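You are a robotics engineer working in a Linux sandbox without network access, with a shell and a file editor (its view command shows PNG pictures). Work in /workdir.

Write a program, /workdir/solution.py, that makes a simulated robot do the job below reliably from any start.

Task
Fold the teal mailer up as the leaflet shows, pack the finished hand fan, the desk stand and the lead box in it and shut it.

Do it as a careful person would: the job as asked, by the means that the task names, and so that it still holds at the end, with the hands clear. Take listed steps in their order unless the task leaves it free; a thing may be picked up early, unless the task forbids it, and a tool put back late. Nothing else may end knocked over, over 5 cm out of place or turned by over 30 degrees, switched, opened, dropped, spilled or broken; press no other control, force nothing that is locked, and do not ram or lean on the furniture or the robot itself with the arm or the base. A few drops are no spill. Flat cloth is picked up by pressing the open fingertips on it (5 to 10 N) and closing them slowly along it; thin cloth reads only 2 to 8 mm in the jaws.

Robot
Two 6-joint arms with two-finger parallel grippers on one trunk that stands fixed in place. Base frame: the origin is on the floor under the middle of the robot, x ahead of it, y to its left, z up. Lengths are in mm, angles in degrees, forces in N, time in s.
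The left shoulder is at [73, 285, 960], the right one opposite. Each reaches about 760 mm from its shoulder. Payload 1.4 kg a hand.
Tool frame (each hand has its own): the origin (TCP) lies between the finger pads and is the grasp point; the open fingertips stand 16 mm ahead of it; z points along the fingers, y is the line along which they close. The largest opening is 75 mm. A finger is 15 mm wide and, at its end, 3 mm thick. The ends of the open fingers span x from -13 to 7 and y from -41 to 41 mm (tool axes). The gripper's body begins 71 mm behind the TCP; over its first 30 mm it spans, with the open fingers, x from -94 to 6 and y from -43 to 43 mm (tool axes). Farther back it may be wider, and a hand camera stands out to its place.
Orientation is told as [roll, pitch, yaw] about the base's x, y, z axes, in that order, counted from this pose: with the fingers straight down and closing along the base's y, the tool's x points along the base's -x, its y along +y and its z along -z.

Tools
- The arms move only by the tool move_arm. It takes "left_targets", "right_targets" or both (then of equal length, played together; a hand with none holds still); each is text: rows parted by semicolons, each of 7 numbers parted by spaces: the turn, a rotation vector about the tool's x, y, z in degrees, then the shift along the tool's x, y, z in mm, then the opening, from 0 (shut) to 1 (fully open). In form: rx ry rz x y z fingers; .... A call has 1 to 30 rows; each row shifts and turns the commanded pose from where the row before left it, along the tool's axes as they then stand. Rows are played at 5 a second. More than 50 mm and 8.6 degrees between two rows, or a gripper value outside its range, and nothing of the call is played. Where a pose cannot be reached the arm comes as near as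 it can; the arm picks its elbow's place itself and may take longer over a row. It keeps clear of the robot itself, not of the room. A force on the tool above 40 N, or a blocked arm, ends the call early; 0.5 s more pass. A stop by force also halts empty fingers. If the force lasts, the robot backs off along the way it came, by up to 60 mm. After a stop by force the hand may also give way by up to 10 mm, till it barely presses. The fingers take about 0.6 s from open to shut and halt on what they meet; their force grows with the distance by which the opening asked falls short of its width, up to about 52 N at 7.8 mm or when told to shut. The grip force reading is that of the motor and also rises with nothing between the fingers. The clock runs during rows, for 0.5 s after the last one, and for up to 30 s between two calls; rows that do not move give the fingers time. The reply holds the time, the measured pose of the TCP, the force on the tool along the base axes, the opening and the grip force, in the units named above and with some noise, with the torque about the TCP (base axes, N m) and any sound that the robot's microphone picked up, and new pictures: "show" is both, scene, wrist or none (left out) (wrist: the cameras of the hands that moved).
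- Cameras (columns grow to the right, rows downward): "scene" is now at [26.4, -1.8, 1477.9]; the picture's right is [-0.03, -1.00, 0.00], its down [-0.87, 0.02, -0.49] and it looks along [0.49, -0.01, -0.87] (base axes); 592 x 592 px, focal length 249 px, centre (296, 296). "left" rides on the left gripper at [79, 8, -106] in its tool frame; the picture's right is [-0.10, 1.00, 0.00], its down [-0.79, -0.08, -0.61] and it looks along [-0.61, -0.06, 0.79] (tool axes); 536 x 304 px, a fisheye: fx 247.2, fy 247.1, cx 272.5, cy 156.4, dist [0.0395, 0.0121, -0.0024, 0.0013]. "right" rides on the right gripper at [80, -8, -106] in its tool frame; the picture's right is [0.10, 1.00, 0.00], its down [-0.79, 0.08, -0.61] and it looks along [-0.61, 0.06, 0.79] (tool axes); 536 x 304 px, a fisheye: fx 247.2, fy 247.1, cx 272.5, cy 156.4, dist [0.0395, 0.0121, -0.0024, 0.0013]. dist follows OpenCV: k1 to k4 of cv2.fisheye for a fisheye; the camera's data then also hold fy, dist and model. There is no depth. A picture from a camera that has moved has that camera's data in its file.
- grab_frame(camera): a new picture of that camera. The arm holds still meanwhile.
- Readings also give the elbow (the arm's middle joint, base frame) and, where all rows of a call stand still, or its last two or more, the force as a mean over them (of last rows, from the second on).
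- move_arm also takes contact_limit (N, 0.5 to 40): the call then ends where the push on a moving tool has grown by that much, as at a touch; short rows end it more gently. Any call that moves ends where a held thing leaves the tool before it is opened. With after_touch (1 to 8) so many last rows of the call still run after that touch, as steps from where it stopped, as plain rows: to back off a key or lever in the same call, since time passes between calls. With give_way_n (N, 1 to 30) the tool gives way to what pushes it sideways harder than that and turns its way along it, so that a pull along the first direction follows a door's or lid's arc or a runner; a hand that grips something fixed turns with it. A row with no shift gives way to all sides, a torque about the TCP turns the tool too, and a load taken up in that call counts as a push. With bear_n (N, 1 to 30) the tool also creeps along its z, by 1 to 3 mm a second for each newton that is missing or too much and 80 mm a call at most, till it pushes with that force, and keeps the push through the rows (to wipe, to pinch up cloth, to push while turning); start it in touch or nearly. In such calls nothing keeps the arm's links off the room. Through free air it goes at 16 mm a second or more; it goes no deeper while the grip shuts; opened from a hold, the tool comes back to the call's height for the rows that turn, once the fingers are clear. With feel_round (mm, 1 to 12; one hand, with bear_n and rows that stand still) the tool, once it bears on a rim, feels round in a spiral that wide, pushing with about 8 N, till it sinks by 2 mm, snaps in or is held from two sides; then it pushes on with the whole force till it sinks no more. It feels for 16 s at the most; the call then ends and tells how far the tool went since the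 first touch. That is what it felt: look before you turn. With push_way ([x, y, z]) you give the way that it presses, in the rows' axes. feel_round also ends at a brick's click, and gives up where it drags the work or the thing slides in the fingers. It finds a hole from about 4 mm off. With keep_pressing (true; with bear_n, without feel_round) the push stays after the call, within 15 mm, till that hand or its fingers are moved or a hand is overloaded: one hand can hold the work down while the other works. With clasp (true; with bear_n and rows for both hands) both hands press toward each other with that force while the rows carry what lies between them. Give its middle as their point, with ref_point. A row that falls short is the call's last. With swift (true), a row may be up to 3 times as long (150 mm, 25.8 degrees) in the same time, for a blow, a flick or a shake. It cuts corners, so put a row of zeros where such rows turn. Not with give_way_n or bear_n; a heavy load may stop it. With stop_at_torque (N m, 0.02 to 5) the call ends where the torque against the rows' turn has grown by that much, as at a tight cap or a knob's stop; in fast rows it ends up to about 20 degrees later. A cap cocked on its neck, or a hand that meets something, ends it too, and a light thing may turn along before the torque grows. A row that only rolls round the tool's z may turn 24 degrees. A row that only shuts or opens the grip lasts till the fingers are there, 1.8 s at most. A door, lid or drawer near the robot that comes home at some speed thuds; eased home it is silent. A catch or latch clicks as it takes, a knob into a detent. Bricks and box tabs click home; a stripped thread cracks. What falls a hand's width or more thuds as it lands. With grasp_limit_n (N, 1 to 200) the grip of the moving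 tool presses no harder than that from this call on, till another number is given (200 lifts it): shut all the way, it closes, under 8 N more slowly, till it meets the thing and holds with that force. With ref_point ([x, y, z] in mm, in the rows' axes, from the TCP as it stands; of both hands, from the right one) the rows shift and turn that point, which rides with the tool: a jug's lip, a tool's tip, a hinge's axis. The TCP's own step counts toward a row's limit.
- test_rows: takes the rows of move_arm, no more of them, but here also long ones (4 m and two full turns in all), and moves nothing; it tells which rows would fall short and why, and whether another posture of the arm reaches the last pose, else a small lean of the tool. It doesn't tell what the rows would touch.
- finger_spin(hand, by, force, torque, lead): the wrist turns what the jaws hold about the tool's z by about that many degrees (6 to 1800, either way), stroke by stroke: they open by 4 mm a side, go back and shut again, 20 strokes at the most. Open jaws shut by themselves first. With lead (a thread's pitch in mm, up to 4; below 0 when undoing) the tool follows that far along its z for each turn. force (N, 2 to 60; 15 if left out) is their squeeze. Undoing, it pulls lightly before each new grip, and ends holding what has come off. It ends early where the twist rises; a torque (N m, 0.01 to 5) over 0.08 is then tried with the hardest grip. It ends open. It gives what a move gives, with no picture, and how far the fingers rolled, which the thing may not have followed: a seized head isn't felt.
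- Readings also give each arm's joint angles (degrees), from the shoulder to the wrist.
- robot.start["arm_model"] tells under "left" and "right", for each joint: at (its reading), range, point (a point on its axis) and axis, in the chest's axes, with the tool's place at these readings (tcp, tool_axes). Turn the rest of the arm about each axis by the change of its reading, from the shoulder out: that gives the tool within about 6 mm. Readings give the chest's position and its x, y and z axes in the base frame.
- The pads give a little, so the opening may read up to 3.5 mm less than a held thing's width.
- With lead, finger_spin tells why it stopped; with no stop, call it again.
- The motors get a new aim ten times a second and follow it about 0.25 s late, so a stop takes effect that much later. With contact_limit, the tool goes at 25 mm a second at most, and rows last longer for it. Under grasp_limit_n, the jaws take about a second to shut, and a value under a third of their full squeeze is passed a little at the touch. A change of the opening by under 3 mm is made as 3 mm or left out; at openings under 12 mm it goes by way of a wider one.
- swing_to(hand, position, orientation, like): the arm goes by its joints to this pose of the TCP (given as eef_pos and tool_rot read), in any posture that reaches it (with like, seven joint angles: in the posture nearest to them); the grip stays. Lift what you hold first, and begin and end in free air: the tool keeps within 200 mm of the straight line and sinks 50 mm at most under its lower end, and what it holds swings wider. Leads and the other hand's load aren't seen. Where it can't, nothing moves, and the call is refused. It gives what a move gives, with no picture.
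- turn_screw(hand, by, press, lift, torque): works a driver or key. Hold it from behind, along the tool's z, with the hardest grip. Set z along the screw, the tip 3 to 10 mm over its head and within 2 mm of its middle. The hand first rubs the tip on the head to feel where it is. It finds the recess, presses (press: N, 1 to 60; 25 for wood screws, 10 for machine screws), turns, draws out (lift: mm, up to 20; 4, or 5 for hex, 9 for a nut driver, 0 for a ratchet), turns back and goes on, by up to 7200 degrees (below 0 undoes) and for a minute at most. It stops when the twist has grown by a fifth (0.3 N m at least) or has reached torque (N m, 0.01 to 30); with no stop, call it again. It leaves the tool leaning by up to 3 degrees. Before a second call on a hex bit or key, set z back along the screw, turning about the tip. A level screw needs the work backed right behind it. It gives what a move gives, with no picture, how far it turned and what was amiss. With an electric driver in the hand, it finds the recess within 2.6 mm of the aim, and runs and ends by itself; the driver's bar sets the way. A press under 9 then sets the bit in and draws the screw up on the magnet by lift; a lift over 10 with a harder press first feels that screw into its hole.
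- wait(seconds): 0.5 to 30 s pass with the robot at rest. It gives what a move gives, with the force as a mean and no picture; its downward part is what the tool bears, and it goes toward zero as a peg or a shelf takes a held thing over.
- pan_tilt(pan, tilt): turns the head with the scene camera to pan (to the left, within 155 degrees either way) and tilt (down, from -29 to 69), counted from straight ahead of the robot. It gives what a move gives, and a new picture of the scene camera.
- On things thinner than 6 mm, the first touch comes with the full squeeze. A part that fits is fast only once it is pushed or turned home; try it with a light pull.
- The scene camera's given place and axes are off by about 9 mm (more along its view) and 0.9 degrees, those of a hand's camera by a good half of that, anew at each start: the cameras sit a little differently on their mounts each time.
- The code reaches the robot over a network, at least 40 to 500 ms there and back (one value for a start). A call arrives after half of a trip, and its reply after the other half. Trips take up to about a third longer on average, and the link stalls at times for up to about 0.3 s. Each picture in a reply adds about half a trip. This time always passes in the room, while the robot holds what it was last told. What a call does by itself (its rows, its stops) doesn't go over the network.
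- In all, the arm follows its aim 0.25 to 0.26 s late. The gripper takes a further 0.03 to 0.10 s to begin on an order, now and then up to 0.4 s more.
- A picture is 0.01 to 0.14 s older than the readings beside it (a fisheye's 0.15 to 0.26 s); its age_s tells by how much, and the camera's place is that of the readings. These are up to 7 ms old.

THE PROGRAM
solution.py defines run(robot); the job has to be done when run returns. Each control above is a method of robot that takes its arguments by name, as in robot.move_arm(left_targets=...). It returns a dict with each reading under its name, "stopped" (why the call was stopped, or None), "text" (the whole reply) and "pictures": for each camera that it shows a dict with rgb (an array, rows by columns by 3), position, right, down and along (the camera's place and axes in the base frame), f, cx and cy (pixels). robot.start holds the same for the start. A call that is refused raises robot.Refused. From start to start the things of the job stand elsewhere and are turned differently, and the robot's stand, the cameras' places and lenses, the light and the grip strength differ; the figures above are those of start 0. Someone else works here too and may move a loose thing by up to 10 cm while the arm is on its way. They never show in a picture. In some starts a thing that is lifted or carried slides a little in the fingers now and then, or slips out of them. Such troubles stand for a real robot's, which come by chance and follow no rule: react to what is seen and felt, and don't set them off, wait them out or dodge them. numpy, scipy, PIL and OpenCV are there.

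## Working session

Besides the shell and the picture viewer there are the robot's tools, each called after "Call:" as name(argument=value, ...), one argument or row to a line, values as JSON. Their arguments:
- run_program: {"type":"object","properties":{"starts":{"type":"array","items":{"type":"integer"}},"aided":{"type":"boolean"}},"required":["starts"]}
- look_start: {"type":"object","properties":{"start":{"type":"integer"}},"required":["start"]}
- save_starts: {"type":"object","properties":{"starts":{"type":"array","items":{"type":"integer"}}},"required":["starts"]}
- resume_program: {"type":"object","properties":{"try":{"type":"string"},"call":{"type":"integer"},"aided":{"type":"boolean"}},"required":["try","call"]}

Start 0 reads:
t: 0.0
left_eef_pos: [272.4, 10.8, 951.7]
left_tool_rot: [0.0, -0.5, -0.7]
left_wrist_force: [-1.0, 0.2, 0.7]
left_moment: [0.01, 0.02, 0.04]
left_opening: 75.0
left_grasp_force: 0.1
left_joint angles: [48.6, 25.4, 0.0, 79.8, 74.5, 90.3, 47.9]
left_elbow: [148.0, 200.2, 1198.0]
right_eef_pos: [246.5, -593.6, 950.4]
right_tool_rot: [-0.8, 0.0, -0.7]
right_wrist_force: [0.2, 0.1, 0.1]
right_moment: [-0.02, -0.01, 0.03]
right_opening: 75.0
right_grasp_force: 0.1
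right_joint angles: [-51.7, 22.1, 0.0, 84.9, 72.4, 90.5, -51.0]
right_elbow: [134.0, -394.1, 1205.1]
chest position: [0.0, 0.1, 960.1]
chest axes: [[1.0, -0.0002, 0.0], [0.0002, 1.0, 0.0], [0.0, 0.0, 1.0]]
head pan, tilt: [-1.5, 60.5]
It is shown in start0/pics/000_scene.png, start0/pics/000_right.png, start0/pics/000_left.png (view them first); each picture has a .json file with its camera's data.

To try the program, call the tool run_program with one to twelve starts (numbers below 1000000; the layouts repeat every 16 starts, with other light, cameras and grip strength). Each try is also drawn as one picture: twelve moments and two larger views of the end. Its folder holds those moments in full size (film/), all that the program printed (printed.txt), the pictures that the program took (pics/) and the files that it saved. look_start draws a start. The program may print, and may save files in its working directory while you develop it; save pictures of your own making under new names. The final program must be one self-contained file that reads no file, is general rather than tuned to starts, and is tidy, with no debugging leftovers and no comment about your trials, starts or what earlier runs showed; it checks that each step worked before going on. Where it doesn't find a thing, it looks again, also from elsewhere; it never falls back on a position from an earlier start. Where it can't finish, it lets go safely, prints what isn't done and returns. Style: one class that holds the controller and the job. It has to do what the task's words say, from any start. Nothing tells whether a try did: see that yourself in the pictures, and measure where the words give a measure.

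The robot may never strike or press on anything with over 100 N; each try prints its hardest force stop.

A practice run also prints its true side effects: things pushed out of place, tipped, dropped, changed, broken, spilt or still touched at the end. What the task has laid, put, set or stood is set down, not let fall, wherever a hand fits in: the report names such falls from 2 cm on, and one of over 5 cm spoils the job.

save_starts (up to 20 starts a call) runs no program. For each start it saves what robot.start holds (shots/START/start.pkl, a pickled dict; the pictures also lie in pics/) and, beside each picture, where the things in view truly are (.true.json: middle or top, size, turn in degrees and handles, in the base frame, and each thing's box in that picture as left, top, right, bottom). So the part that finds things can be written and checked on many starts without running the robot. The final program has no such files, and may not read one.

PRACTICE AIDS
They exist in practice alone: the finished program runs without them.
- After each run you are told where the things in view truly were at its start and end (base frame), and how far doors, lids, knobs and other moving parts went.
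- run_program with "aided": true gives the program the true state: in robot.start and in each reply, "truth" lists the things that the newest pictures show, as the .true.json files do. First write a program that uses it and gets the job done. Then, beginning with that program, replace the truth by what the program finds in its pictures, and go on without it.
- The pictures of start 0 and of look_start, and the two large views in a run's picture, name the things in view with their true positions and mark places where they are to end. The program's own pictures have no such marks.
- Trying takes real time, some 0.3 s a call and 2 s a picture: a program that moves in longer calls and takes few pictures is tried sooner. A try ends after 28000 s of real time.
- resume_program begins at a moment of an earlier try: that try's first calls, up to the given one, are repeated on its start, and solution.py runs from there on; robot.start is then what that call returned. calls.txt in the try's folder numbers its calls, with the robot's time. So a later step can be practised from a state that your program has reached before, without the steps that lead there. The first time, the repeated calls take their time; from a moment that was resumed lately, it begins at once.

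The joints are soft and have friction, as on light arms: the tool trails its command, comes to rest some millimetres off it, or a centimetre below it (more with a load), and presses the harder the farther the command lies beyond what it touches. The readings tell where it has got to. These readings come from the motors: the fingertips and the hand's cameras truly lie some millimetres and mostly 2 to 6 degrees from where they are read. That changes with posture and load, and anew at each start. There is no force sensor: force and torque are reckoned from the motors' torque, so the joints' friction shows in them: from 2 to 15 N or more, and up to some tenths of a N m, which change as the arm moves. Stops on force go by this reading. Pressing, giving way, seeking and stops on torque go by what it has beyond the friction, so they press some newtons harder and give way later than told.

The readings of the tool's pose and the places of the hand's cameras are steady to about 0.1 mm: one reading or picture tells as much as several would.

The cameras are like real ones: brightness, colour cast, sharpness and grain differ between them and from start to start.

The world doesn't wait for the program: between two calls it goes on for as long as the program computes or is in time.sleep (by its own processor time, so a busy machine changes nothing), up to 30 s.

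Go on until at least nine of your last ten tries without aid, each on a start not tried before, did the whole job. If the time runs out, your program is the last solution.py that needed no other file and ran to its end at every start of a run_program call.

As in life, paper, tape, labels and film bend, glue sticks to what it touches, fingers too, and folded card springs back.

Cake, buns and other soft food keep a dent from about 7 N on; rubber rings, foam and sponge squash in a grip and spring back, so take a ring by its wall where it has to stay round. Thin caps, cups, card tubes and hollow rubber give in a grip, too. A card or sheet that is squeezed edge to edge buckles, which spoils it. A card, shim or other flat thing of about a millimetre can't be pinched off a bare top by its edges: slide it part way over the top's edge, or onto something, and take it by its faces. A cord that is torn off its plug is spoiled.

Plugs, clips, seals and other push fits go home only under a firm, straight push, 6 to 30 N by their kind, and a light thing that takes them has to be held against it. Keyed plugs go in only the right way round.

```bash
cd /workdir && ls -laR . | head -50 && cat start0/pics/*.json && nproc && free -g && python3 -c "import sys, numpy, scipy, cv2; print(sys.version, numpy.__version__, scipy.__version__, cv2.__version__)"
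```

```text
.:
total 16
drwxr-xr-x  4 agent agent 4096 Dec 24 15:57 .
drwxr-xr-x 22 root  root  4096 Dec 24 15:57 ..
drwxr-xr-x  2 agent agent 4096 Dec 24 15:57 pics
drwxr-xr-x  3 agent agent 4096 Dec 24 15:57 start0

./pics:
total 8
drwxr-xr-x 2 agent agent 4096 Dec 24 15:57 .
drwxr-xr-x 4 agent agent 4096 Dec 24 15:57 ..

./start0:
total 12
drwxr-xr-x 3 agent agent 4096 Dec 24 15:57 .
drwxr-xr-x 4 agent agent 4096 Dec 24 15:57 ..
drwxr-xr-x 2 agent agent 4096 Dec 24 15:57 pics

./start0/pics:
total 972
drwxr-xr-x 2 agent agent   4096 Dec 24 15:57 .
drwxr-xr-x 3 agent agent   4096 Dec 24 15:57 ..
-rw-r--r-- 1 agent agent    270 Jan  1  1970 000_left.json
-rw-r--r-- 1 agent agent 250606 Jan  1  1970 000_left.png
-rw-r--r-- 1 agent agent    273 Jan  1  1970 000_right.json
-rw-r--r-- 1 agent agent 233720 Jan  1  1970 000_right.png
-rw-r--r-- 1 agent agent    195 Jan  1  1970 000_scene.json
-rw-r--r-- 1 agent agent 482513 Jan  1  1970 000_scene.png
{"position": [192.0, 20.0, 1056.1], "right": [0.111, 0.9938, 0.0013], "down": [0.7818, -0.0881, 0.6173], "along": [0.6136, -0.0675, -0.7867], "f": 247.2, "cx": 272.5, "cy": 156.4, "fy": 247.1, "dist": [0.0395, 0.0121, -0.0024, 0.0013], "model": "fisheye", "age_s": 0.24}{"position": [166.5, -598.3, 1057.7], "right": [-0.0852, 0.9963, -0.0127], "down": [0.7887, 0.0753, 0.6101], "along": [0.6088, 0.042, -0.7922], "f": 247.2, "cx": 272.5, "cy": 156.4, "fy": 247.1, "dist": [0.0395, 0.0121, -0.0024, 0.0013], "model": "fisheye", "age_s": 0.207}{"position": [26.4, -1.8, 1477.9], "right": [-0.0256, -0.9997, 0.0], "down": [-0.8698, 0.0223, -0.4928], "along": [0.4927, -0.0126, -0.8701], "f": 248.6, "cx": 296.0, "cy": 296.0, "age_s": 0.041}2
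               total        used        free      shared  buff/cache   available
Mem:               3           0           3           0           0           3
Swap:              0           0           0
3.13.15 (main, Aug  5 2026, 12:25:43) [GCC 15.3.0] 2.3.5 1.16.1 4.12.0
```

View /workdir/start0/pics/000_scene.png

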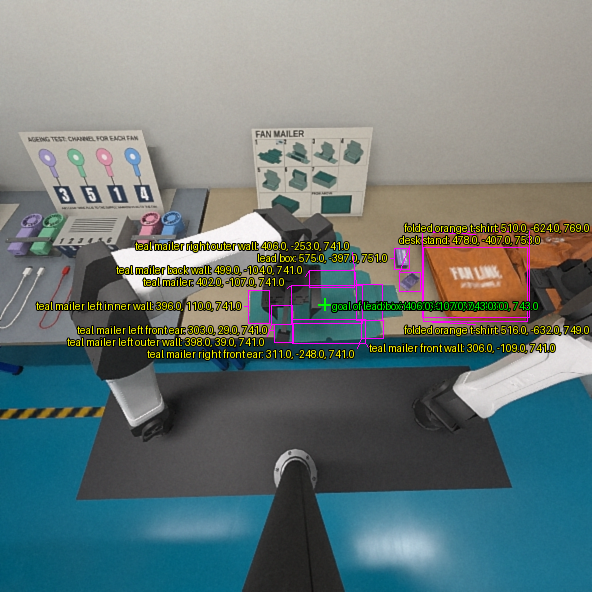

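View /workdir/start0/pics/000_left.png

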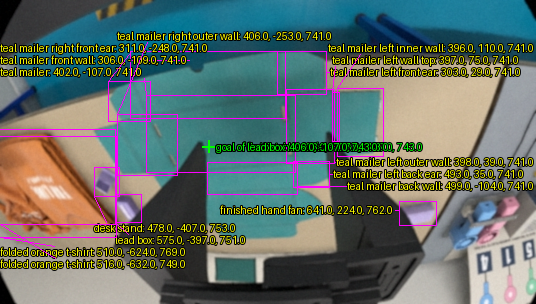

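View /workdir/start0/pics/000_right.png

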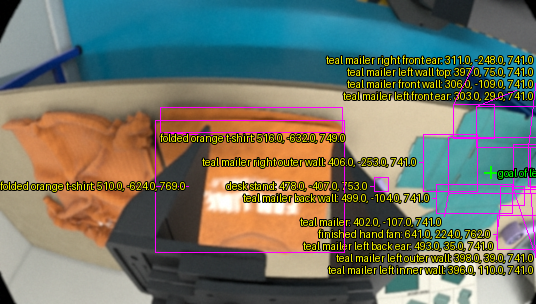

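Call:
save_starts(
  starts=[0,1,2,3,4,5,6,7,8,9,10,11,12,13,14,15],
)

```text
shots/0: start.pkl, pics/000_scene.true.json, pics/000_right.true.json, pics/000_left.true.json
shots/1: start.pkl, pics/000_scene.true.json, pics/000_right.true.json, pics/000_left.true.json
shots/2: start.pkl, pics/000_scene.true.json, pics/000_right.true.json, pics/000_left.true.json
shots/3: start.pkl, pics/000_scene.true.json, pics/000_right.true.json, pics/000_left.true.json
shots/4: start.pkl, pics/000_scene.true.json, pics/000_right.true.json, pics/000_left.true.json
shots/5: start.pkl, pics/000_scene.true.json, pics/000_right.true.json, pics/000_left.true.json
shots/6: start.pkl, pics/000_scene.true.json, pics/000_right.true.json, pics/000_left.true.json
shots/7: start.pkl, pics/000_scene.true.json, pics/000_right.true.json, pics/000_left.true.json
shots/8: start.pkl, pics/000_scene.true.json, pics/000_right.true.json, pics/000_left.true.json
shots/9: start.pkl, pics/000_scene.true.json, pics/000_right.true.json, pics/000_left.true.json
shots/10: start.pkl, pics/000_scene.true.json, pics/000_right.true.json, pics/000_left.true.json
shots/11: start.pkl, pics/000_scene.true.json, pics/000_right.true.json, pics/000_left.true.json
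shots/12: start.pkl, pics/000_scene.true.json, pics/000_right.true.json, pics/000_left.true.json
shots/13: start.pkl, pics/000_scene.true.json, pics/000_right.true.json, pics/000_left.true.json
shots/14: start.pkl, pics/000_scene.true.json, pics/000_right.true.json, pics/000_left.true.json
shots/15: start.pkl, pics/000_scene.true.json, pics/000_right.true.json, pics/000_left.true.json
```

```bash
cd /workdir && ls -R shots/0 && for f in shots/0/pics/*.true.json; do echo $f; python3 -c "
import json,sys
d=json.load(open('$f'))
if isinstance(d,list):
    for x in d: print(x)
else:
    print(d)
"; done; python3 -c "
import pickle
d=pickle.load(open('shots/0/start.pkl','rb'))
for k,v in d.items():
    if k=='pictures':
        for c,p in v.items():
            print(c,{a:(b if a!='rgb' else b.shape) for a,b in p.items()})
    else: print(k, repr(v))
"
```

```text
shots/0:
pics
start.pkl

shots/0/pics:
000_left.json
000_left.png
000_left.true.json
000_right.json
000_right.png
000_right.true.json
000_scene.json
000_scene.png
000_scene.true.json
shots/0/pics/000_left.true.json
{'time_s': 0.0, 'things': [{'name': 'teal mailer', 'centre': [402.0, -107.0, 741.0], 'size': [226.0, 128.0, 3.0], 'yaw': -88.0, 'tilt': 0, 'foot_top_z': [740.0, 743.0], 'box': [146, 95, 295, 172]}, {'name': 'finished hand fan', 'centre': [641.0, 224.0, 762.0], 'size': [175.0, 70.0, 44.0], 'yaw': 95.0, 'tilt': 0, 'foot_top_z': [740.0, 784.0], 'box': [399, 201, 436, 225]}, {'name': 'teal mailer inside', 'top': [406.0, -107.0, 743.0], 'size': [182.0, 101.0], 'yaw': -88.0}, {'name': 'desk stand', 'centre': [478.0, -407.0, 753.0], 'size': [68.0, 38.0, 26.0], 'yaw': -51.0, 'tilt': 0, 'foot_top_z': [740.0, 766.0], 'box': [94, 167, 119, 196]}, {'name': 'lead box', 'centre': [575.0, -397.0, 751.0], 'size': [75.0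, 36.0, 22.0], 'yaw': 175.0, 'tilt': 0, 'foot_top_z': [740.0, 762.0], 'box': [115, 194, 141, 222]}, {'name': 'teal mailer left front ear', 'centre': [303.0, 29.0, 741.0], 'handles': [[306.0, 53.0, 741.0]], 'moves': 'turns', 'axis': [1.0, 0.03, 0.0], 'pivot': [302.0, 0.0, 741.0], 'now': -0.0, 'shut_open': [90.0, 0.0], 'box': [277, 51, 326, 94]}, {'name': 'teal mailer front wall', 'centre': [306.0, -109.0, 741.0], 'moves': 'turns', 'axis': [-0.03, 1.0, 0.0], 'pivot': [338.0, -108.0, 741.0], 'now': 0.0, 'shut_open': [90.0, 0.0], 'box': [130, 51, 285, 118]}, {'name': 'teal mailer left outer wall', 'centre': [398.0, 39.0, 741.0], 'moves': 'turns', 'axis': [1.0, 0.03, 0.0], 'pivot': [399.0, 7.0, 741.0], 'now': 0.0, 'shut_open': [90.0, 0.0], 'box': [286, 89, 334, 163]}, {'name': 'teal mailer left wall top', 'centre': [397.0, 75.0, 741.0], 'moves': 'turns', 'axis': [1.0, 0.03, 0.0], 'pivot': [397.0, 72.0, 741.0], 'now': 0.0, 'shut_open': [90.0, 0.0], 'box': [332, 92, 339, 141]}, {'name': 'teal mailer left inner wall', 'centre': [396.0, 110.0, 741.0], 'handles': [[395.0, 135.0, 741.0]], 'moves': 'turns', 'axis': [1.0, 0.03, 0.0], 'pivot': [397.0, 78.0, 741.0], 'now': 0.0, 'shut_open': [90.0, 0.0], 'box': [337, 88, 383, 156]}, {'name': 'teal mailer left back ear', 'centre': [493.0, 35.0, 741.0], 'handles': [[489.0, 58.0, 741.0]], 'moves': 'turns', 'axis': [1.0, 0.03, 0.0], 'pivot': [496.0, 6.0, 741.0], 'now': 0.0, 'shut_open': [90.0, 0.0], 'box': [293, 161, 329, 187]}, {'name': 'folded orange t-shirt', 'centre': [510.0, -624.0, 769.0], 'size': [286.0, 372.0, 20.0], 'yaw': -89.0, 'tilt': 0, 'foot_top_z': [760.0, 779.0], 'box': [-7, 136, 116, 237]}, {'name': 'teal mailer right front ear', 'centre': [311.0, -248.0, 741.0], 'handles': [[315.0, -271.0, 741.0]], 'moves': 'turns', 'axis':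 [-1.0, -0.03, 0.0], 'pivot': [308.0, -219.0, 741.0], 'now': -0.0, 'shut_open': [90.0, 0.0], 'box': [108, 81, 150, 121]}, {'name': 'folded orange t-shirt', 'centre': [516.0, -632.0, 749.0], 'size': [286.0, 372.0, 20.0], 'yaw': -91.0, 'tilt': 0, 'foot_top_z': [736.0, 762.0], 'box': [-4, 129, 115, 224]}, {'name': 'teal mailer back wall', 'centre': [499.0, -104.0, 741.0], 'moves': 'turns', 'axis': [0.03, -1.0, 0.0], 'pivot': [466.0, -105.0, 741.0], 'now': -0.0, 'shut_open': [90.0, 0.0], 'box': [207, 162, 297, 194]}, {'name': 'teal mailer right outer wall', 'centre': [406.0, -253.0, 741.0], 'moves': 'turns', 'axis': [-1.0, -0.03, 0.0], 'pivot': [405.0, -220.0, 741.0], 'now': 0.0, 'shut_open': [90.0, 0.0], 'box': [117, 114, 177, 175]}]}
shots/0/pics/000_right.true.json
{'time_s': 0.0, 'things': [{'name': 'teal mailer', 'centre': [402.0, -107.0, 741.0], 'size': [226.0, 128.0, 3.0], 'yaw': -88.0, 'tilt': 0, 'foot_top_z': [740.0, 743.0], 'box': [448, 137, 541, 193]}, {'name': 'finished hand fan', 'centre': [641.0, 224.0, 762.0], 'size': [175.0, 70.0, 44.0], 'yaw': 95.0, 'tilt': 0, 'foot_top_z': [740.0, 784.0], 'box': [497, 215, 542, 249]}, {'name': 'teal mailer inside', 'top': [406.0, -107.0, 743.0], 'size': [182.0, 101.0], 'yaw': -88.0}, {'name': 'desk stand', 'centre': [478.0, -407.0, 753.0], 'size': [68.0, 38.0, 26.0], 'yaw': -51.0, 'tilt': 0, 'foot_top_z': [740.0, 766.0], 'box': [374, 177, 388, 191]}, {'name': 'lead box', 'centre': [575.0, -397.0, 751.0], 'size': [75.0, 36.0, 22.0], 'yaw': 175.0, 'tilt': 0, 'foot_top_z': [740.0, 762.0]}, {'name': 'teal mailer left front ear', 'centre': [303.0, 29.0, 741.0], 'handles': [[306.0, 53.0, 741.0]], 'moves': 'turns', 'axis': [1.0, 0.03, 0.0], 'pivot': [302.0, 0.0, 741.0], 'now': -0.0, 'shut_open': [90.0, 0.0], 'box': [540, 120, 564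, 147]}, {'name': 'teal mailer front wall', 'centre': [306.0, -109.0, 741.0], 'moves': 'turns', 'axis': [-0.03, 1.0, 0.0], 'pivot': [338.0, -108.0, 741.0], 'now': 0.0, 'shut_open': [90.0, 0.0], 'box': [476, 106, 556, 147]}, {'name': 'teal mailer left outer wall', 'centre': [398.0, 39.0, 741.0], 'moves': 'turns', 'axis': [1.0, 0.03, 0.0], 'pivot': [399.0, 7.0, 741.0], 'now': 0.0, 'shut_open': [90.0, 0.0], 'box': [513, 144, 555, 189]}, {'name': 'teal mailer left wall top', 'centre': [397.0, 75.0, 741.0], 'moves': 'turns', 'axis': [1.0, 0.03, 0.0], 'pivot': [397.0, 72.0, 741.0], 'now': 0.0, 'shut_open': [90.0, 0.0], 'box': [528, 147, 555, 186]}, {'name': 'teal mailer left inner wall', 'centre': [396.0, 110.0, 741.0], 'handles': [[395.0, 135.0, 741.0]], 'moves': 'turns', 'axis': [1.0, 0.03, 0.0], 'pivot': [397.0, 78.0, 741.0], 'now': 0.0, 'shut_open': [90.0, 0.0], 'box': [530, 147, 566, 187]}, {'name': 'teal mailer left back ear', 'centre': [493.0, 35.0, 741.0], 'handles': [[489.0, 58.0, 741.0]], 'moves': 'turns', 'axis': [1.0, 0.03, 0.0], 'pivot': [496.0, 6.0, 741.0], 'now': 0.0, 'shut_open': [90.0, 0.0], 'box': [500, 186, 524, 205]}, {'name': 'folded orange t-shirt', 'centre': [510.0, -624.0, 769.0], 'size': [286.0, 372.0, 20.0], 'yaw': -89.0, 'tilt': 0, 'foot_top_z': [760.0, 779.0], 'box': [155, 120, 344, 252]}, {'name': 'teal mailer right front ear', 'centre': [311.0, -248.0, 741.0], 'handles': [[315.0, -271.0, 741.0]], 'moves': 'turns', 'axis': [-1.0, -0.03, 0.0], 'pivot': [308.0, -219.0, 741.0], 'now': -0.0, 'shut_open': [90.0, 0.0], 'box': [453, 104, 494, 138]}, {'name': 'folded orange t-shirt', 'centre': [516.0, -632.0, 749.0], 'size': [286.0, 372.0, 20.0], 'yaw': -91.0, 'tilt': 0, 'foot_top_z': [736.0, 762.0], 'box': [160, 107, 342, 132]}, {'name': 'teal mailer back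 wall', 'centre': [499.0, -104.0, 741.0], 'moves': 'turns', 'axis': [0.03, -1.0, 0.0], 'pivot': [466.0, -105.0, 741.0], 'now': -0.0, 'shut_open': [90.0, 0.0], 'box': [436, 184, 512, 213]}, {'name': 'teal mailer right outer wall', 'centre': [406.0, -253.0, 741.0], 'moves': 'turns', 'axis': [-1.0, -0.03, 0.0], 'pivot': [405.0, -220.0, 741.0], 'now': 0.0, 'shut_open': [90.0, 0.0], 'box': [423, 134, 477, 191]}]}
shots/0/pics/000_scene.true.json
{'time_s': 0.0, 'things': [{'name': 'teal mailer', 'centre': [402.0, -107.0, 741.0], 'size': [226.0, 128.0, 3.0], 'yaw': -88.0, 'tilt': 0, 'foot_top_z': [740.0, 743.0], 'box': [291, 285, 362, 323]}, {'name': 'finished hand fan', 'centre': [641.0, 224.0, 762.0], 'size': [175.0, 70.0, 44.0], 'yaw': 95.0, 'tilt': 0, 'foot_top_z': [740.0, 784.0]}, {'name': 'teal mailer inside', 'top': [406.0, -107.0, 743.0], 'size': [182.0, 101.0], 'yaw': -88.0}, {'name': 'desk stand', 'centre': [478.0, -407.0, 753.0], 'size': [68.0, 38.0, 26.0], 'yaw': -51.0, 'tilt': 0, 'foot_top_z': [740.0, 766.0], 'box': [399, 272, 420, 291]}, {'name': 'lead box', 'centre': [575.0, -397.0, 751.0], 'size': [75.0, 36.0, 22.0], 'yaw': 175.0, 'tilt': 0, 'foot_top_z': [740.0, 762.0], 'box': [394, 248, 409, 269]}, {'name': 'teal mailer left front ear', 'centre': [303.0, 29.0, 741.0], 'handles': [[306.0, 53.0, 741.0]], 'moves': 'turns', 'axis': [1.0, 0.03, 0.0], 'pivot': [302.0, 0.0, 741.0], 'now': -0.0, 'shut_open': [90.0, 0.0], 'box': [274, 324, 293, 342]}, {'name': 'teal mailer front wall', 'centre': [306.0, -109.0, 741.0], 'moves': 'turns', 'axis': [-0.03, 1.0, 0.0], 'pivot': [338.0, -108.0, 741.0], 'now': 0.0, 'shut_open': [90.0, 0.0], 'box': [292, 319, 365, 343]}, {'name': 'teal mailer left outer wall', 'centre': [398.0, 39.0, 741.0], 'moves': 'turns', 'axis': [1.0, 0.03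, 0.0], 'pivot': [399.0, 7.0, 741.0], 'now': 0.0, 'shut_open': [90.0, 0.0], 'box': [271, 305, 292, 324]}, {'name': 'teal mailer left wall top', 'centre': [397.0, 75.0, 741.0], 'moves': 'turns', 'axis': [1.0, 0.03, 0.0], 'pivot': [397.0, 72.0, 741.0], 'now': 0.0, 'shut_open': [90.0, 0.0]}, {'name': 'teal mailer left inner wall', 'centre': [396.0, 110.0, 741.0], 'handles': [[395.0, 135.0, 741.0]], 'moves': 'turns', 'axis': [1.0, 0.03, 0.0], 'pivot': [397.0, 78.0, 741.0], 'now': 0.0, 'shut_open': [90.0, 0.0], 'box': [248, 290, 269, 323]}, {'name': 'teal mailer left back ear', 'centre': [493.0, 35.0, 741.0], 'handles': [[489.0, 58.0, 741.0]], 'moves': 'turns', 'axis': [1.0, 0.03, 0.0], 'pivot': [496.0, 6.0, 741.0], 'now': 0.0, 'shut_open': [90.0, 0.0]}, {'name': 'folded orange t-shirt', 'centre': [510.0, -624.0, 769.0], 'size': [286.0, 372.0, 20.0], 'yaw': -89.0, 'tilt': 0, 'foot_top_z': [760.0, 779.0], 'box': [422, 231, 529, 317]}, {'name': 'teal mailer right front ear', 'centre': [311.0, -248.0, 741.0], 'handles': [[315.0, -271.0, 741.0]], 'moves': 'turns', 'axis': [-1.0, -0.03, 0.0], 'pivot': [308.0, -219.0, 741.0], 'now': -0.0, 'shut_open': [90.0, 0.0], 'box': [361, 320, 383, 338]}, {'name': 'folded orange t-shirt', 'centre': [516.0, -632.0, 749.0], 'size': [286.0, 372.0, 20.0], 'yaw': -91.0, 'tilt': 0, 'foot_top_z': [736.0, 762.0], 'box': [423, 247, 527, 321]}, {'name': 'teal mailer back wall', 'centre': [499.0, -104.0, 741.0], 'moves': 'turns', 'axis': [0.03, -1.0, 0.0], 'pivot': [466.0, -105.0, 741.0], 'now': -0.0, 'shut_open': [90.0, 0.0], 'box': [309, 270, 354, 287]}, {'name': 'teal mailer right outer wall', 'centre': [406.0, -253.0, 741.0], 'moves': 'turns', 'axis': [-1.0, -0.03, 0.0], 'pivot': [405.0, -220.0, 741.0], 'now': 0.0, 'shut_open': [90.0, 0.0], 'box': [356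, 284, 382, 320]}]}
stopped None
text 't: 0.0\nleft_eef_pos: [272.4, 10.8, 951.7]\nleft_tool_rot: [0.0, -0.5, -0.7]\nleft_wrist_force: [-1.0, 0.2, 0.7]\nleft_moment: [0.01, 0.02, 0.04]\nleft_opening: 75.0\nleft_grasp_force: 0.1\nleft_joint angles: [48.6, 25.4, 0.0, 79.8, 74.5, 90.3, 47.9]\nleft_elbow: [148.0, 200.2, 1198.0]\nright_eef_pos: [246.5, -593.6, 950.4]\nright_tool_rot: [-0.8, 0.0, -0.7]\nright_wrist_force: [0.2, 0.1, 0.1]\nright_moment: [-0.02, -0.01, 0.03]\nright_opening: 75.0\nright_grasp_force: 0.1\nright_joint angles: [-51.7, 22.1, 0.0, 84.9, 72.4, 90.5, -51.0]\nright_elbow: [134.0, -394.1, 1205.1]\nchest position: [0.0, 0.1, 960.1]\nchest axes: [[1.0, -0.0002, 0.0], [0.0002, 1.0, 0.0], [0.0, 0.0, 1.0]]\nhead pan, tilt: [-1.5, 60.5]'
t 0.0
left_eef_pos [272.4, 10.8, 951.7]
left_tool_rot [0.0, -0.5, -0.7]
left_wrist_force [-1.0, 0.2, 0.7]
left_moment [0.01, 0.02, 0.04]
left_opening 75.0
left_grasp_force 0.1
left_joint angles [48.6, 25.4, 0.0, 79.8, 74.5, 90.3, 47.9]
left_elbow [148.0, 200.2, 1198.0]
right_eef_pos [246.5, -593.6, 950.4]
right_tool_rot [-0.8, 0.0, -0.7]
right_wrist_force [0.2, 0.1, 0.1]
right_moment [-0.02, -0.01, 0.03]
right_opening 75.0
right_grasp_force 0.1
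right_joint angles [-51.7, 22.1, 0.0, 84.9, 72.4, 90.5, -51.0]
right_elbow [134.0, -394.1, 1205.1]
chest position [0.0, 0.1, 960.1]
chest axes [[1.0, -0.0002, 0.0], [0.0002, 1.0, 0.0], [0.0, 0.0, 1.0]]
head pan, tilt [-1.5, 60.5]
scene {'position': array([  26.4,   -1.8, 1477.9]), 'right': array([-0.0256, -0.9997,  0.    ]), 'down': array([-0.8698,  0.0223, -0.4928]), 'along': array([ 0.4927, -0.0126, -0.8701]), 'f': 248.6, 'cx': 296.0, 'cy': 296.0, 'age_s': 0.041, 'rgb': (592, 592, 3)}
right {'position': array([ 166.5, -598.3, 1057.7]), 'right': array([-0.0852,  0.9963, -0.0127]), 'down': array([0.7887, 0.0753, 0.6101]), 'along': array([ 0.6088,  0.042 , -0.7922]), 'f': 247.2, 'cx': 272.5, 'cy': 156.4, 'fy': 247.1, 'dist': array([ 0.0395,  0.0121, -0.0024,  0.0013]), 'model': 'fisheye', 'age_s': 0.207, 'rgb': (304, 536, 3)}
left {'position': array([ 192. ,   20. , 1056.1]), 'right': array([0.111 , 0.9938, 0.0013]), 'down': array([ 0.7818, -0.0881,  0.6173]), 'along': array([ 0.6136, -0.0675, -0.7867]), 'f': 247.2, 'cx': 272.5, 'cy': 156.4, 'fy': 247.1, 'dist': array([ 0.0395,  0.0121, -0.0024,  0.0013]), 'model': 'fisheye', 'age_s': 0.24, 'rgb': (304, 536, 3)}
arm_model {'left': {'at': [48.63, 25.4, 0.0, 79.77, 74.51, 90.34, 47.91], 'range': [[-148.0, 173.0], [-88.0, 118.0], [0.0, 0.0], [2.0, 175.0], [-88.0, 88.0], [2.0, 178.0], [-118.0, 118.0]], 'point': [[60.0, 300.0, -40.9], [73.2, 285.0, 0.0], [73.2, 285.0, 0.0], [148.0, 200.0, 238.5], [314.7, 10.7, 232.3], [341.1, -19.2, 158.5], [315.3, 10.4, 123.0]], 'axis': [[0.0, 0.0, -1.0], [0.7505, 0.6609, 0.0], [0.0, 0.0, 0.0], [0.7505, 0.6609, 0.0], [0.7505, 0.6609, 0.0], [0.6608, -0.7505, 0.0056], [-0.0082, 0.0002, 1.0]], 'slides': [False, False, False, False, False, False, False], 'tcp': [272.4, 10.9, -8.4], 'tool_axes': [[-0.9999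, 0.0126, -0.0082], [0.0126, 0.9999, -0.0001], [0.0082, -0.0002, -1.0]]}, 'right': {'at': [-51.7, 22.08, 0.0, 84.88, 72.42, 90.45, -51.04], 'range': [[-148.0, 173.0], [-88.0, 118.0], [0.0, 0.0], [2.0, 175.0], [-88.0, 88.0], [2.0, 178.0], [-118.0, 118.0]], 'point': [[60.0, -300.0, -40.9], [72.4, -315.7, 0.0], [72.4, -315.7, 0.0], [133.9, -393.6, 244.6], [290.0, -591.2, 230.6], [314.9, -622.8, 157.0], [290.5, -592.3, 121.3]], 'axis': [[0.0, 0.0, 1.0], [0.7848, 0.6197, 0.0], [0.0, 0.0, 0.0], [0.7848, 0.6197, 0.0], [0.7848, 0.6197, 0.0], [-0.6197, 0.7848, -0.0108], [0.0005, -0.0134, -0.9999]], 'slides': [False, False, False, False, False, False, False], 'tcp': [246.5, -593.6, -9.7], 'tool_axes': [[-0.9999, 0.0116, -0.0006], [0.0116, 0.9998, -0.0134], [0.0005, -0.0134, -0.9999]]}}
```

```bash
cd /workdir && mkdir -p dev view && cat > dev/summ.py <<'E'
import json,pickle
for s in range(16):
    d={}
    for c in ['scene','left','right']:
        for t in json.load(open(f'shots/{s}/pics/000_{c}.true.json'))['things']:
            d[t['name']]=t
    st=pickle.load(open(f'shots/{s}/start.pkl','rb'))
    print('--',s, 'L',st['left_eef_pos'],'R',st['right_eef_pos'],st['head pan, tilt'],st['chest position'])
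    for n,t in d.items():
        if 'moves' not in t:
            print('   ',n,t.get('centre',t.get('top')),t.get('size'),t.get('yaw'))
    print('    ',[n.replace('teal mailer ','') for n,t in d.items() if 'moves' in t])
E
python3 dev/summ.py
python3 -c "
import cv2,numpy as np
ims=[cv2.imread(f'shots/{s}/pics/000_scene.png')[100:400,:] for s in range(16)]
for k in range(2):
    rows=[np.hstack(ims[k*8+i*2:k*8+i*2+2]) for i in range(4)]
    cv2.imwrite(f'view/all{k}.png',np.vstack(rows))
im=cv2.imread('shots/0/pics/000_scene.png')
cv2.imwrite('view/leaf.png',cv2.resize(im[120:225,245:380],None,fx=8,fy=8,interpolation=cv2.INTER_CUBIC))
"
```

```text
-- 0 L [272.4, 10.8, 951.7] R [246.5, -593.6, 950.4] [-1.5, 60.5] [0.0, 0.1, 960.1]
    teal mailer [402.0, -107.0, 741.0] [226.0, 128.0, 3.0] -88.0
    finished hand fan [641.0, 224.0, 762.0] [175.0, 70.0, 44.0] 95.0
    teal mailer inside [406.0, -107.0, 743.0] [182.0, 101.0] -88.0
    desk stand [478.0, -407.0, 753.0] [68.0, 38.0, 26.0] -51.0
    lead box [575.0, -397.0, 751.0] [75.0, 36.0, 22.0] 175.0
    folded orange t-shirt [516.0, -632.0, 749.0] [286.0, 372.0, 20.0] -91.0
     ['left front ear', 'front wall', 'left outer wall', 'left wall top', 'left inner wall', 'left back ear', 'right front ear', 'back wall', 'right outer wall']
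-- 1 L [350.3, 183.0, 951.1] R [316.2, -100.2, 951.5] [8.2, 59.2] [-0.0, -0.0, 959.9]
    teal mailer [417.0, -3.0, 741.0] [226.0, 128.0, 3.0] -65.0
    finished hand fan [507.0, 414.0, 762.0] [175.0, 70.0, 44.0] 165.0
    teal mailer inside [420.0, -1.0, 743.0] [182.0, 101.0] -65.0
    desk stand [375.0, -258.0, 753.0] [68.0, 38.0, 26.0] -84.0
    lead box [651.0, -118.0, 751.0] [75.0, 36.0, 22.0] 3.0
     ['left inner wall', 'left wall top', 'front wall', 'left outer wall', 'left back ear', 'right front ear', 'left front ear', 'right outer wall', 'left lid wing', 'right wall top', 'back wall']
-- 2 L [262.1, 75.0, 977.4] R [280.7, -179.5, 1009.9] [6.7, 63.3] [0.1, 0.1, 960.1]
    teal mailer [329.0, -9.0, 741.0] [226.0, 128.0, 3.0] -69.0
    finished hand fan [342.0, 334.0, 762.0] [175.0, 70.0, 44.0] -59.0
    teal mailer inside [333.0, -7.0, 743.0] [182.0, 101.0] -69.0
    desk stand [599.0, -308.0, 753.0] [68.0, 38.0, 26.0] -109.0
    lead box [393.0, -351.0, 751.0] [75.0, 36.0, 22.0] -92.0
     ['left outer wall', 'left front ear', 'left wall top', 'front wall', 'left inner wall', 'right front ear', 'left back ear', 'back wall', 'right outer wall', 'right wall top', 'right inner wall']
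-- 3 L [357.3, 170.1, 951.1] R [321.3, -87.7, 951.4] [10.3, 61.8] [0.0, -0.1, 959.9]
    teal mailer [350.0, 96.0, 741.0] [226.0, 128.0, 3.0] -118.0
    finished hand fan [426.0, 397.0, 762.0] [175.0, 70.0, 44.0] -12.0
    teal mailer inside [353.0, 94.0, 743.0] [182.0, 101.0] -118.0
    desk stand [368.0, -256.0, 753.0] [68.0, 38.0, 26.0] 163.0
    lead box [623.0, -174.0, 751.0] [75.0, 36.0, 22.0] 146.0
     ['right back ear', 'right wall top', 'right outer wall', 'right inner wall', 'left outer wall', 'left front ear', 'front wall', 'left wall top', 'right lid wing', 'left back ear', 'back wall']
-- 4 L [308.8, 125.9, 992.8] R [306.5, -127.2, 951.1] [5.8, 60.2] [-0.0, -0.0, 960.0]
    teal mailer [324.0, 43.0, 741.0] [226.0, 128.0, 3.0] -94.0
    finished hand fan [546.0, 307.0, 762.0] [175.0, 70.0, 44.0] 34.0
    teal mailer inside [328.0, 43.0, 743.0] [182.0, 101.0] -94.0
    desk stand [421.0, -282.0, 753.0] [68.0, 38.0, 26.0] 1.0
    lead box [651.0, -131.0, 751.0] [75.0, 36.0, 22.0] -96.0
     ['right wall top', 'right outer wall', 'right inner wall', 'right front ear', 'right back ear', 'left outer wall', 'left front ear', 'front wall', 'left wall top', 'left back ear', 'back wall']
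-- 5 L [255.9, 96.6, 1011.3] R [261.6, -463.3, 1015.7] [17.1, 54.5] [-0.1, -0.1, 960.0]
    teal mailer [382.0, 16.0, 741.0] [226.0, 128.0, 3.0] -84.0
    finished hand fan [464.0, 368.0, 762.0] [175.0, 70.0, 44.0] 22.0
    teal mailer inside [386.0, 16.0, 743.0] [182.0, 101.0] -84.0
    desk stand [654.0, -219.0, 753.0] [68.0, 38.0, 26.0] -115.0
    lead box [561.0, -212.0, 751.0] [75.0, 36.0, 22.0] -129.0
    folded orange t-shirt [466.0, -532.0, 749.0] [286.0, 372.0, 20.0] -91.0
     ['left front ear', 'front wall', 'left outer wall', 'left wall top', 'left inner wall', 'left back ear', 'right front ear', 'back wall', 'right outer wall']
-- 6 L [270.6, 40.1, 951.6] R [327.6, -220.3, 950.8] [-5.7, 63.4] [0.0, 0.0, 959.9]
    teal mailer [269.0, -25.0, 741.0] [226.0, 128.0, 3.0] -90.0
    finished hand fan [524.0, 239.0, 762.0] [175.0, 70.0, 44.0] -140.0
    teal mailer inside [273.0, -25.0, 743.0] [182.0, 101.0] -90.0
    desk stand [234.0, -331.0, 753.0] [68.0, 38.0, 26.0] -5.0
    lead box [334.0, -342.0, 751.0] [75.0, 36.0, 22.0] 40.0
     ['right wall top', 'right inner wall', 'right back ear', 'left outer wall', 'right outer wall', 'front wall', 'back wall', 'left wall top', 'left back ear', 'left front ear', 'right lid wing']
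-- 7 L [314.4, 120.2, 950.5] R [301.1, -143.2, 972.5] [1.7, 59.0] [-0.0, -0.1, 960.0]
    teal mailer [418.0, 53.0, 741.0] [226.0, 128.0, 3.0] -109.0
    finished hand fan [584.0, 278.0, 762.0] [175.0, 70.0, 44.0] 148.0
    teal mailer inside [422.0, 52.0, 743.0] [182.0, 101.0] -109.0
    desk stand [567.0, -212.0, 753.0] [68.0, 38.0, 26.0] 3.0
    lead box [363.0, -275.0, 751.0] [75.0, 36.0, 22.0] 17.0
     ['front wall', 'right inner wall', 'right wall top', 'left front ear', 'right outer wall', 'right front ear', 'left outer wall', 'right back ear', 'left wall top', 'back wall', 'left inner wall']
-- 8 L [301.7, 142.6, 1009.1] R [308.5, -123.3, 987.0] [5.0, 61.4] [-0.1, -0.1, 959.9]
    teal mailer [316.0, 75.0, 741.0] [226.0, 128.0, 3.0] -104.0
    finished hand fan [578.0, 304.0, 762.0] [175.0, 70.0, 44.0] -161.0
    teal mailer inside [320.0, 74.0, 743.0] [182.0, 101.0] -104.0
    desk stand [557.0, -233.0, 753.0] [68.0, 38.0, 26.0] 45.0
    lead box [379.0, -192.0, 751.0] [75.0, 36.0, 22.0] 150.0
     ['right wall top', 'right inner wall', 'right outer wall', 'right back ear', 'front wall', 'left outer wall', 'right front ear', 'left front ear', 'left wall top', 'right lid wing', 'back wall']
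-- 9 L [308.7, 128.0, 1003.6] R [260.4, -75.2, 999.7] [6.0, 61.9] [-0.1, 0.0, 960.1]
    teal mailer [369.0, 54.0, 741.0] [226.0, 128.0, 3.0] -67.0
    finished hand fan [542.0, 347.0, 762.0] [175.0, 70.0, 44.0] 111.0
    teal mailer inside [373.0, 56.0, 743.0] [182.0, 101.0] -67.0
    desk stand [287.0, -256.0, 753.0] [68.0, 38.0, 26.0] 124.0
    lead box [595.0, -168.0, 751.0] [75.0, 36.0, 22.0] 179.0
     ['left outer wall', 'right front ear', 'left front ear', 'front wall', 'left wall top', 'left inner wall', 'left back ear', 'back wall', 'right outer wall', 'right wall top', 'right inner wall']
-- 10 L [325.3, 227.2, 972.2] R [268.1, -58.0, 977.7] [16.7, 59.8] [0.1, -0.1, 960.0]
    teal mailer [395.0, 107.0, 741.0] [226.0, 128.0, 3.0] -100.0
    finished hand fan [456.0, 464.0, 762.0] [175.0, 70.0, 44.0] -155.0
    teal mailer inside [399.0, 107.0, 743.0] [182.0, 101.0] -100.0
    desk stand [418.0, -201.0, 753.0] [68.0, 38.0, 26.0] -65.0
    lead box [625.0, -131.0, 751.0] [75.0, 36.0, 22.0] 55.0
     ['left front ear', 'right front ear', 'left outer wall', 'front wall', 'right wall top', 'right inner wall', 'right outer wall', 'left wall top', 'left inner wall', 'left back ear', 'right back ear']
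-- 11 L [320.6, 78.8, 945.4] R [356.9, -164.2, 951.7] [-2.4, 61.6] [0.2, -0.2, 959.9]
    teal mailer [356.0, -35.0, 741.0] [226.0, 128.0, 3.0] -70.0
    finished hand fan [655.0, 382.0, 762.0] [175.0, 70.0, 44.0] 68.0
    teal mailer inside [360.0, -34.0, 743.0] [182.0, 101.0] -70.0
    desk stand [266.0, -300.0, 753.0] [68.0, 38.0, 26.0] -37.0
    lead box [560.0, -206.0, 751.0] [75.0, 36.0, 22.0] 32.0
     ['left outer wall', 'left wall top', 'right outer wall', 'right front ear', 'right wall top', 'left back ear', 'left front ear', 'left inner wall', 'right inner wall', 'front wall', 'back wall']
-- 12 L [322.9, 78.8, 953.4] R [333.0, -211.8, 950.7] [-8.9, 60.2] [0.1, 0.0, 960.0]
    teal mailer [390.0, -35.0, 741.0] [226.0, 128.0, 3.0] -60.0
    finished hand fan [712.0, 297.0, 762.0] [175.0, 70.0, 44.0] 38.0
    teal mailer inside [394.0, -33.0, 743.0] [182.0, 101.0] -60.0
    desk stand [319.0, -350.0, 753.0] [68.0, 38.0, 26.0] 114.0
    lead box [567.0, -337.0, 751.0] [75.0, 36.0, 22.0] -130.0
     ['left outer wall', 'left wall top', 'right front ear', 'left inner wall', 'left back ear', 'left front ear', 'front wall', 'right outer wall', 'right wall top', 'back wall', 'right inner wall']
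-- 13 L [304.9, 253.7, 1000.8] R [270.6, -31.1, 950.9] [12.6, 60.1] [-0.1, 0.1, 960.0]
    teal mailer [353.0, 143.0, 741.0] [226.0, 128.0, 3.0] -79.0
    finished hand fan [528.0, 488.0, 762.0] [175.0, 70.0, 44.0] 8.0
    teal mailer inside [357.0, 144.0, 743.0] [182.0, 101.0] -79.0
    desk stand [396.0, -185.0, 753.0] [68.0, 38.0, 26.0] -11.0
    lead box [501.0, -160.0, 751.0] [75.0, 36.0, 22.0] 47.0
     ['right front ear', 'right outer wall', 'right wall top', 'right inner wall', 'front wall', 'left outer wall', 'left wall top', 'left front ear', 'left inner wall', 'left back ear', 'right back ear']
-- 14 L [271.3, 30.0, 952.6] R [227.8, -499.5, 1013.2] [-2.7, 64.7] [-0.1, 0.0, 960.1]
    teal mailer [298.0, -44.0, 741.0] [226.0, 128.0, 3.0] -62.0
    finished hand fan [479.0, 287.0, 762.0] [175.0, 70.0, 44.0] 12.0
    teal mailer inside [301.0, -42.0, 743.0] [182.0, 101.0] -62.0
    desk stand [414.0, -341.0, 753.0] [68.0, 38.0, 26.0] 155.0
    lead box [528.0, -286.0, 751.0] [75.0, 36.0, 22.0] 22.0
    folded orange t-shirt [366.0, -582.0, 749.0] [286.0, 372.0, 20.0] -91.0
     ['left outer wall', 'left back ear', 'left wall top', 'back wall', 'left front ear', 'left inner wall', 'front wall', 'left lid wing', 'lid']
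-- 15 L [266.2, 53.3, 983.2] R [322.6, -225.8, 1012.5] [-5.7, 60.5] [-0.2, -0.0, 960.0]
    teal mailer [362.0, -72.0, 741.0] [226.0, 128.0, 3.0] -90.0
    finished hand fan [521.0, 265.0, 762.0] [175.0, 70.0, 44.0] -39.0
    teal mailer inside [366.0, -72.0, 743.0] [182.0, 101.0] -90.0
    desk stand [258.0, -361.0, 753.0] [68.0, 38.0, 26.0] -4.0
    lead box [552.0, -306.0, 751.0] [75.0, 36.0, 22.0] 95.0
     ['left front ear', 'left outer wall', 'front wall', 'left wall top', 'right outer wall', 'right wall top', 'right front ear', 'left inner wall', 'right inner wall', 'right back ear', 'left back ear']
```

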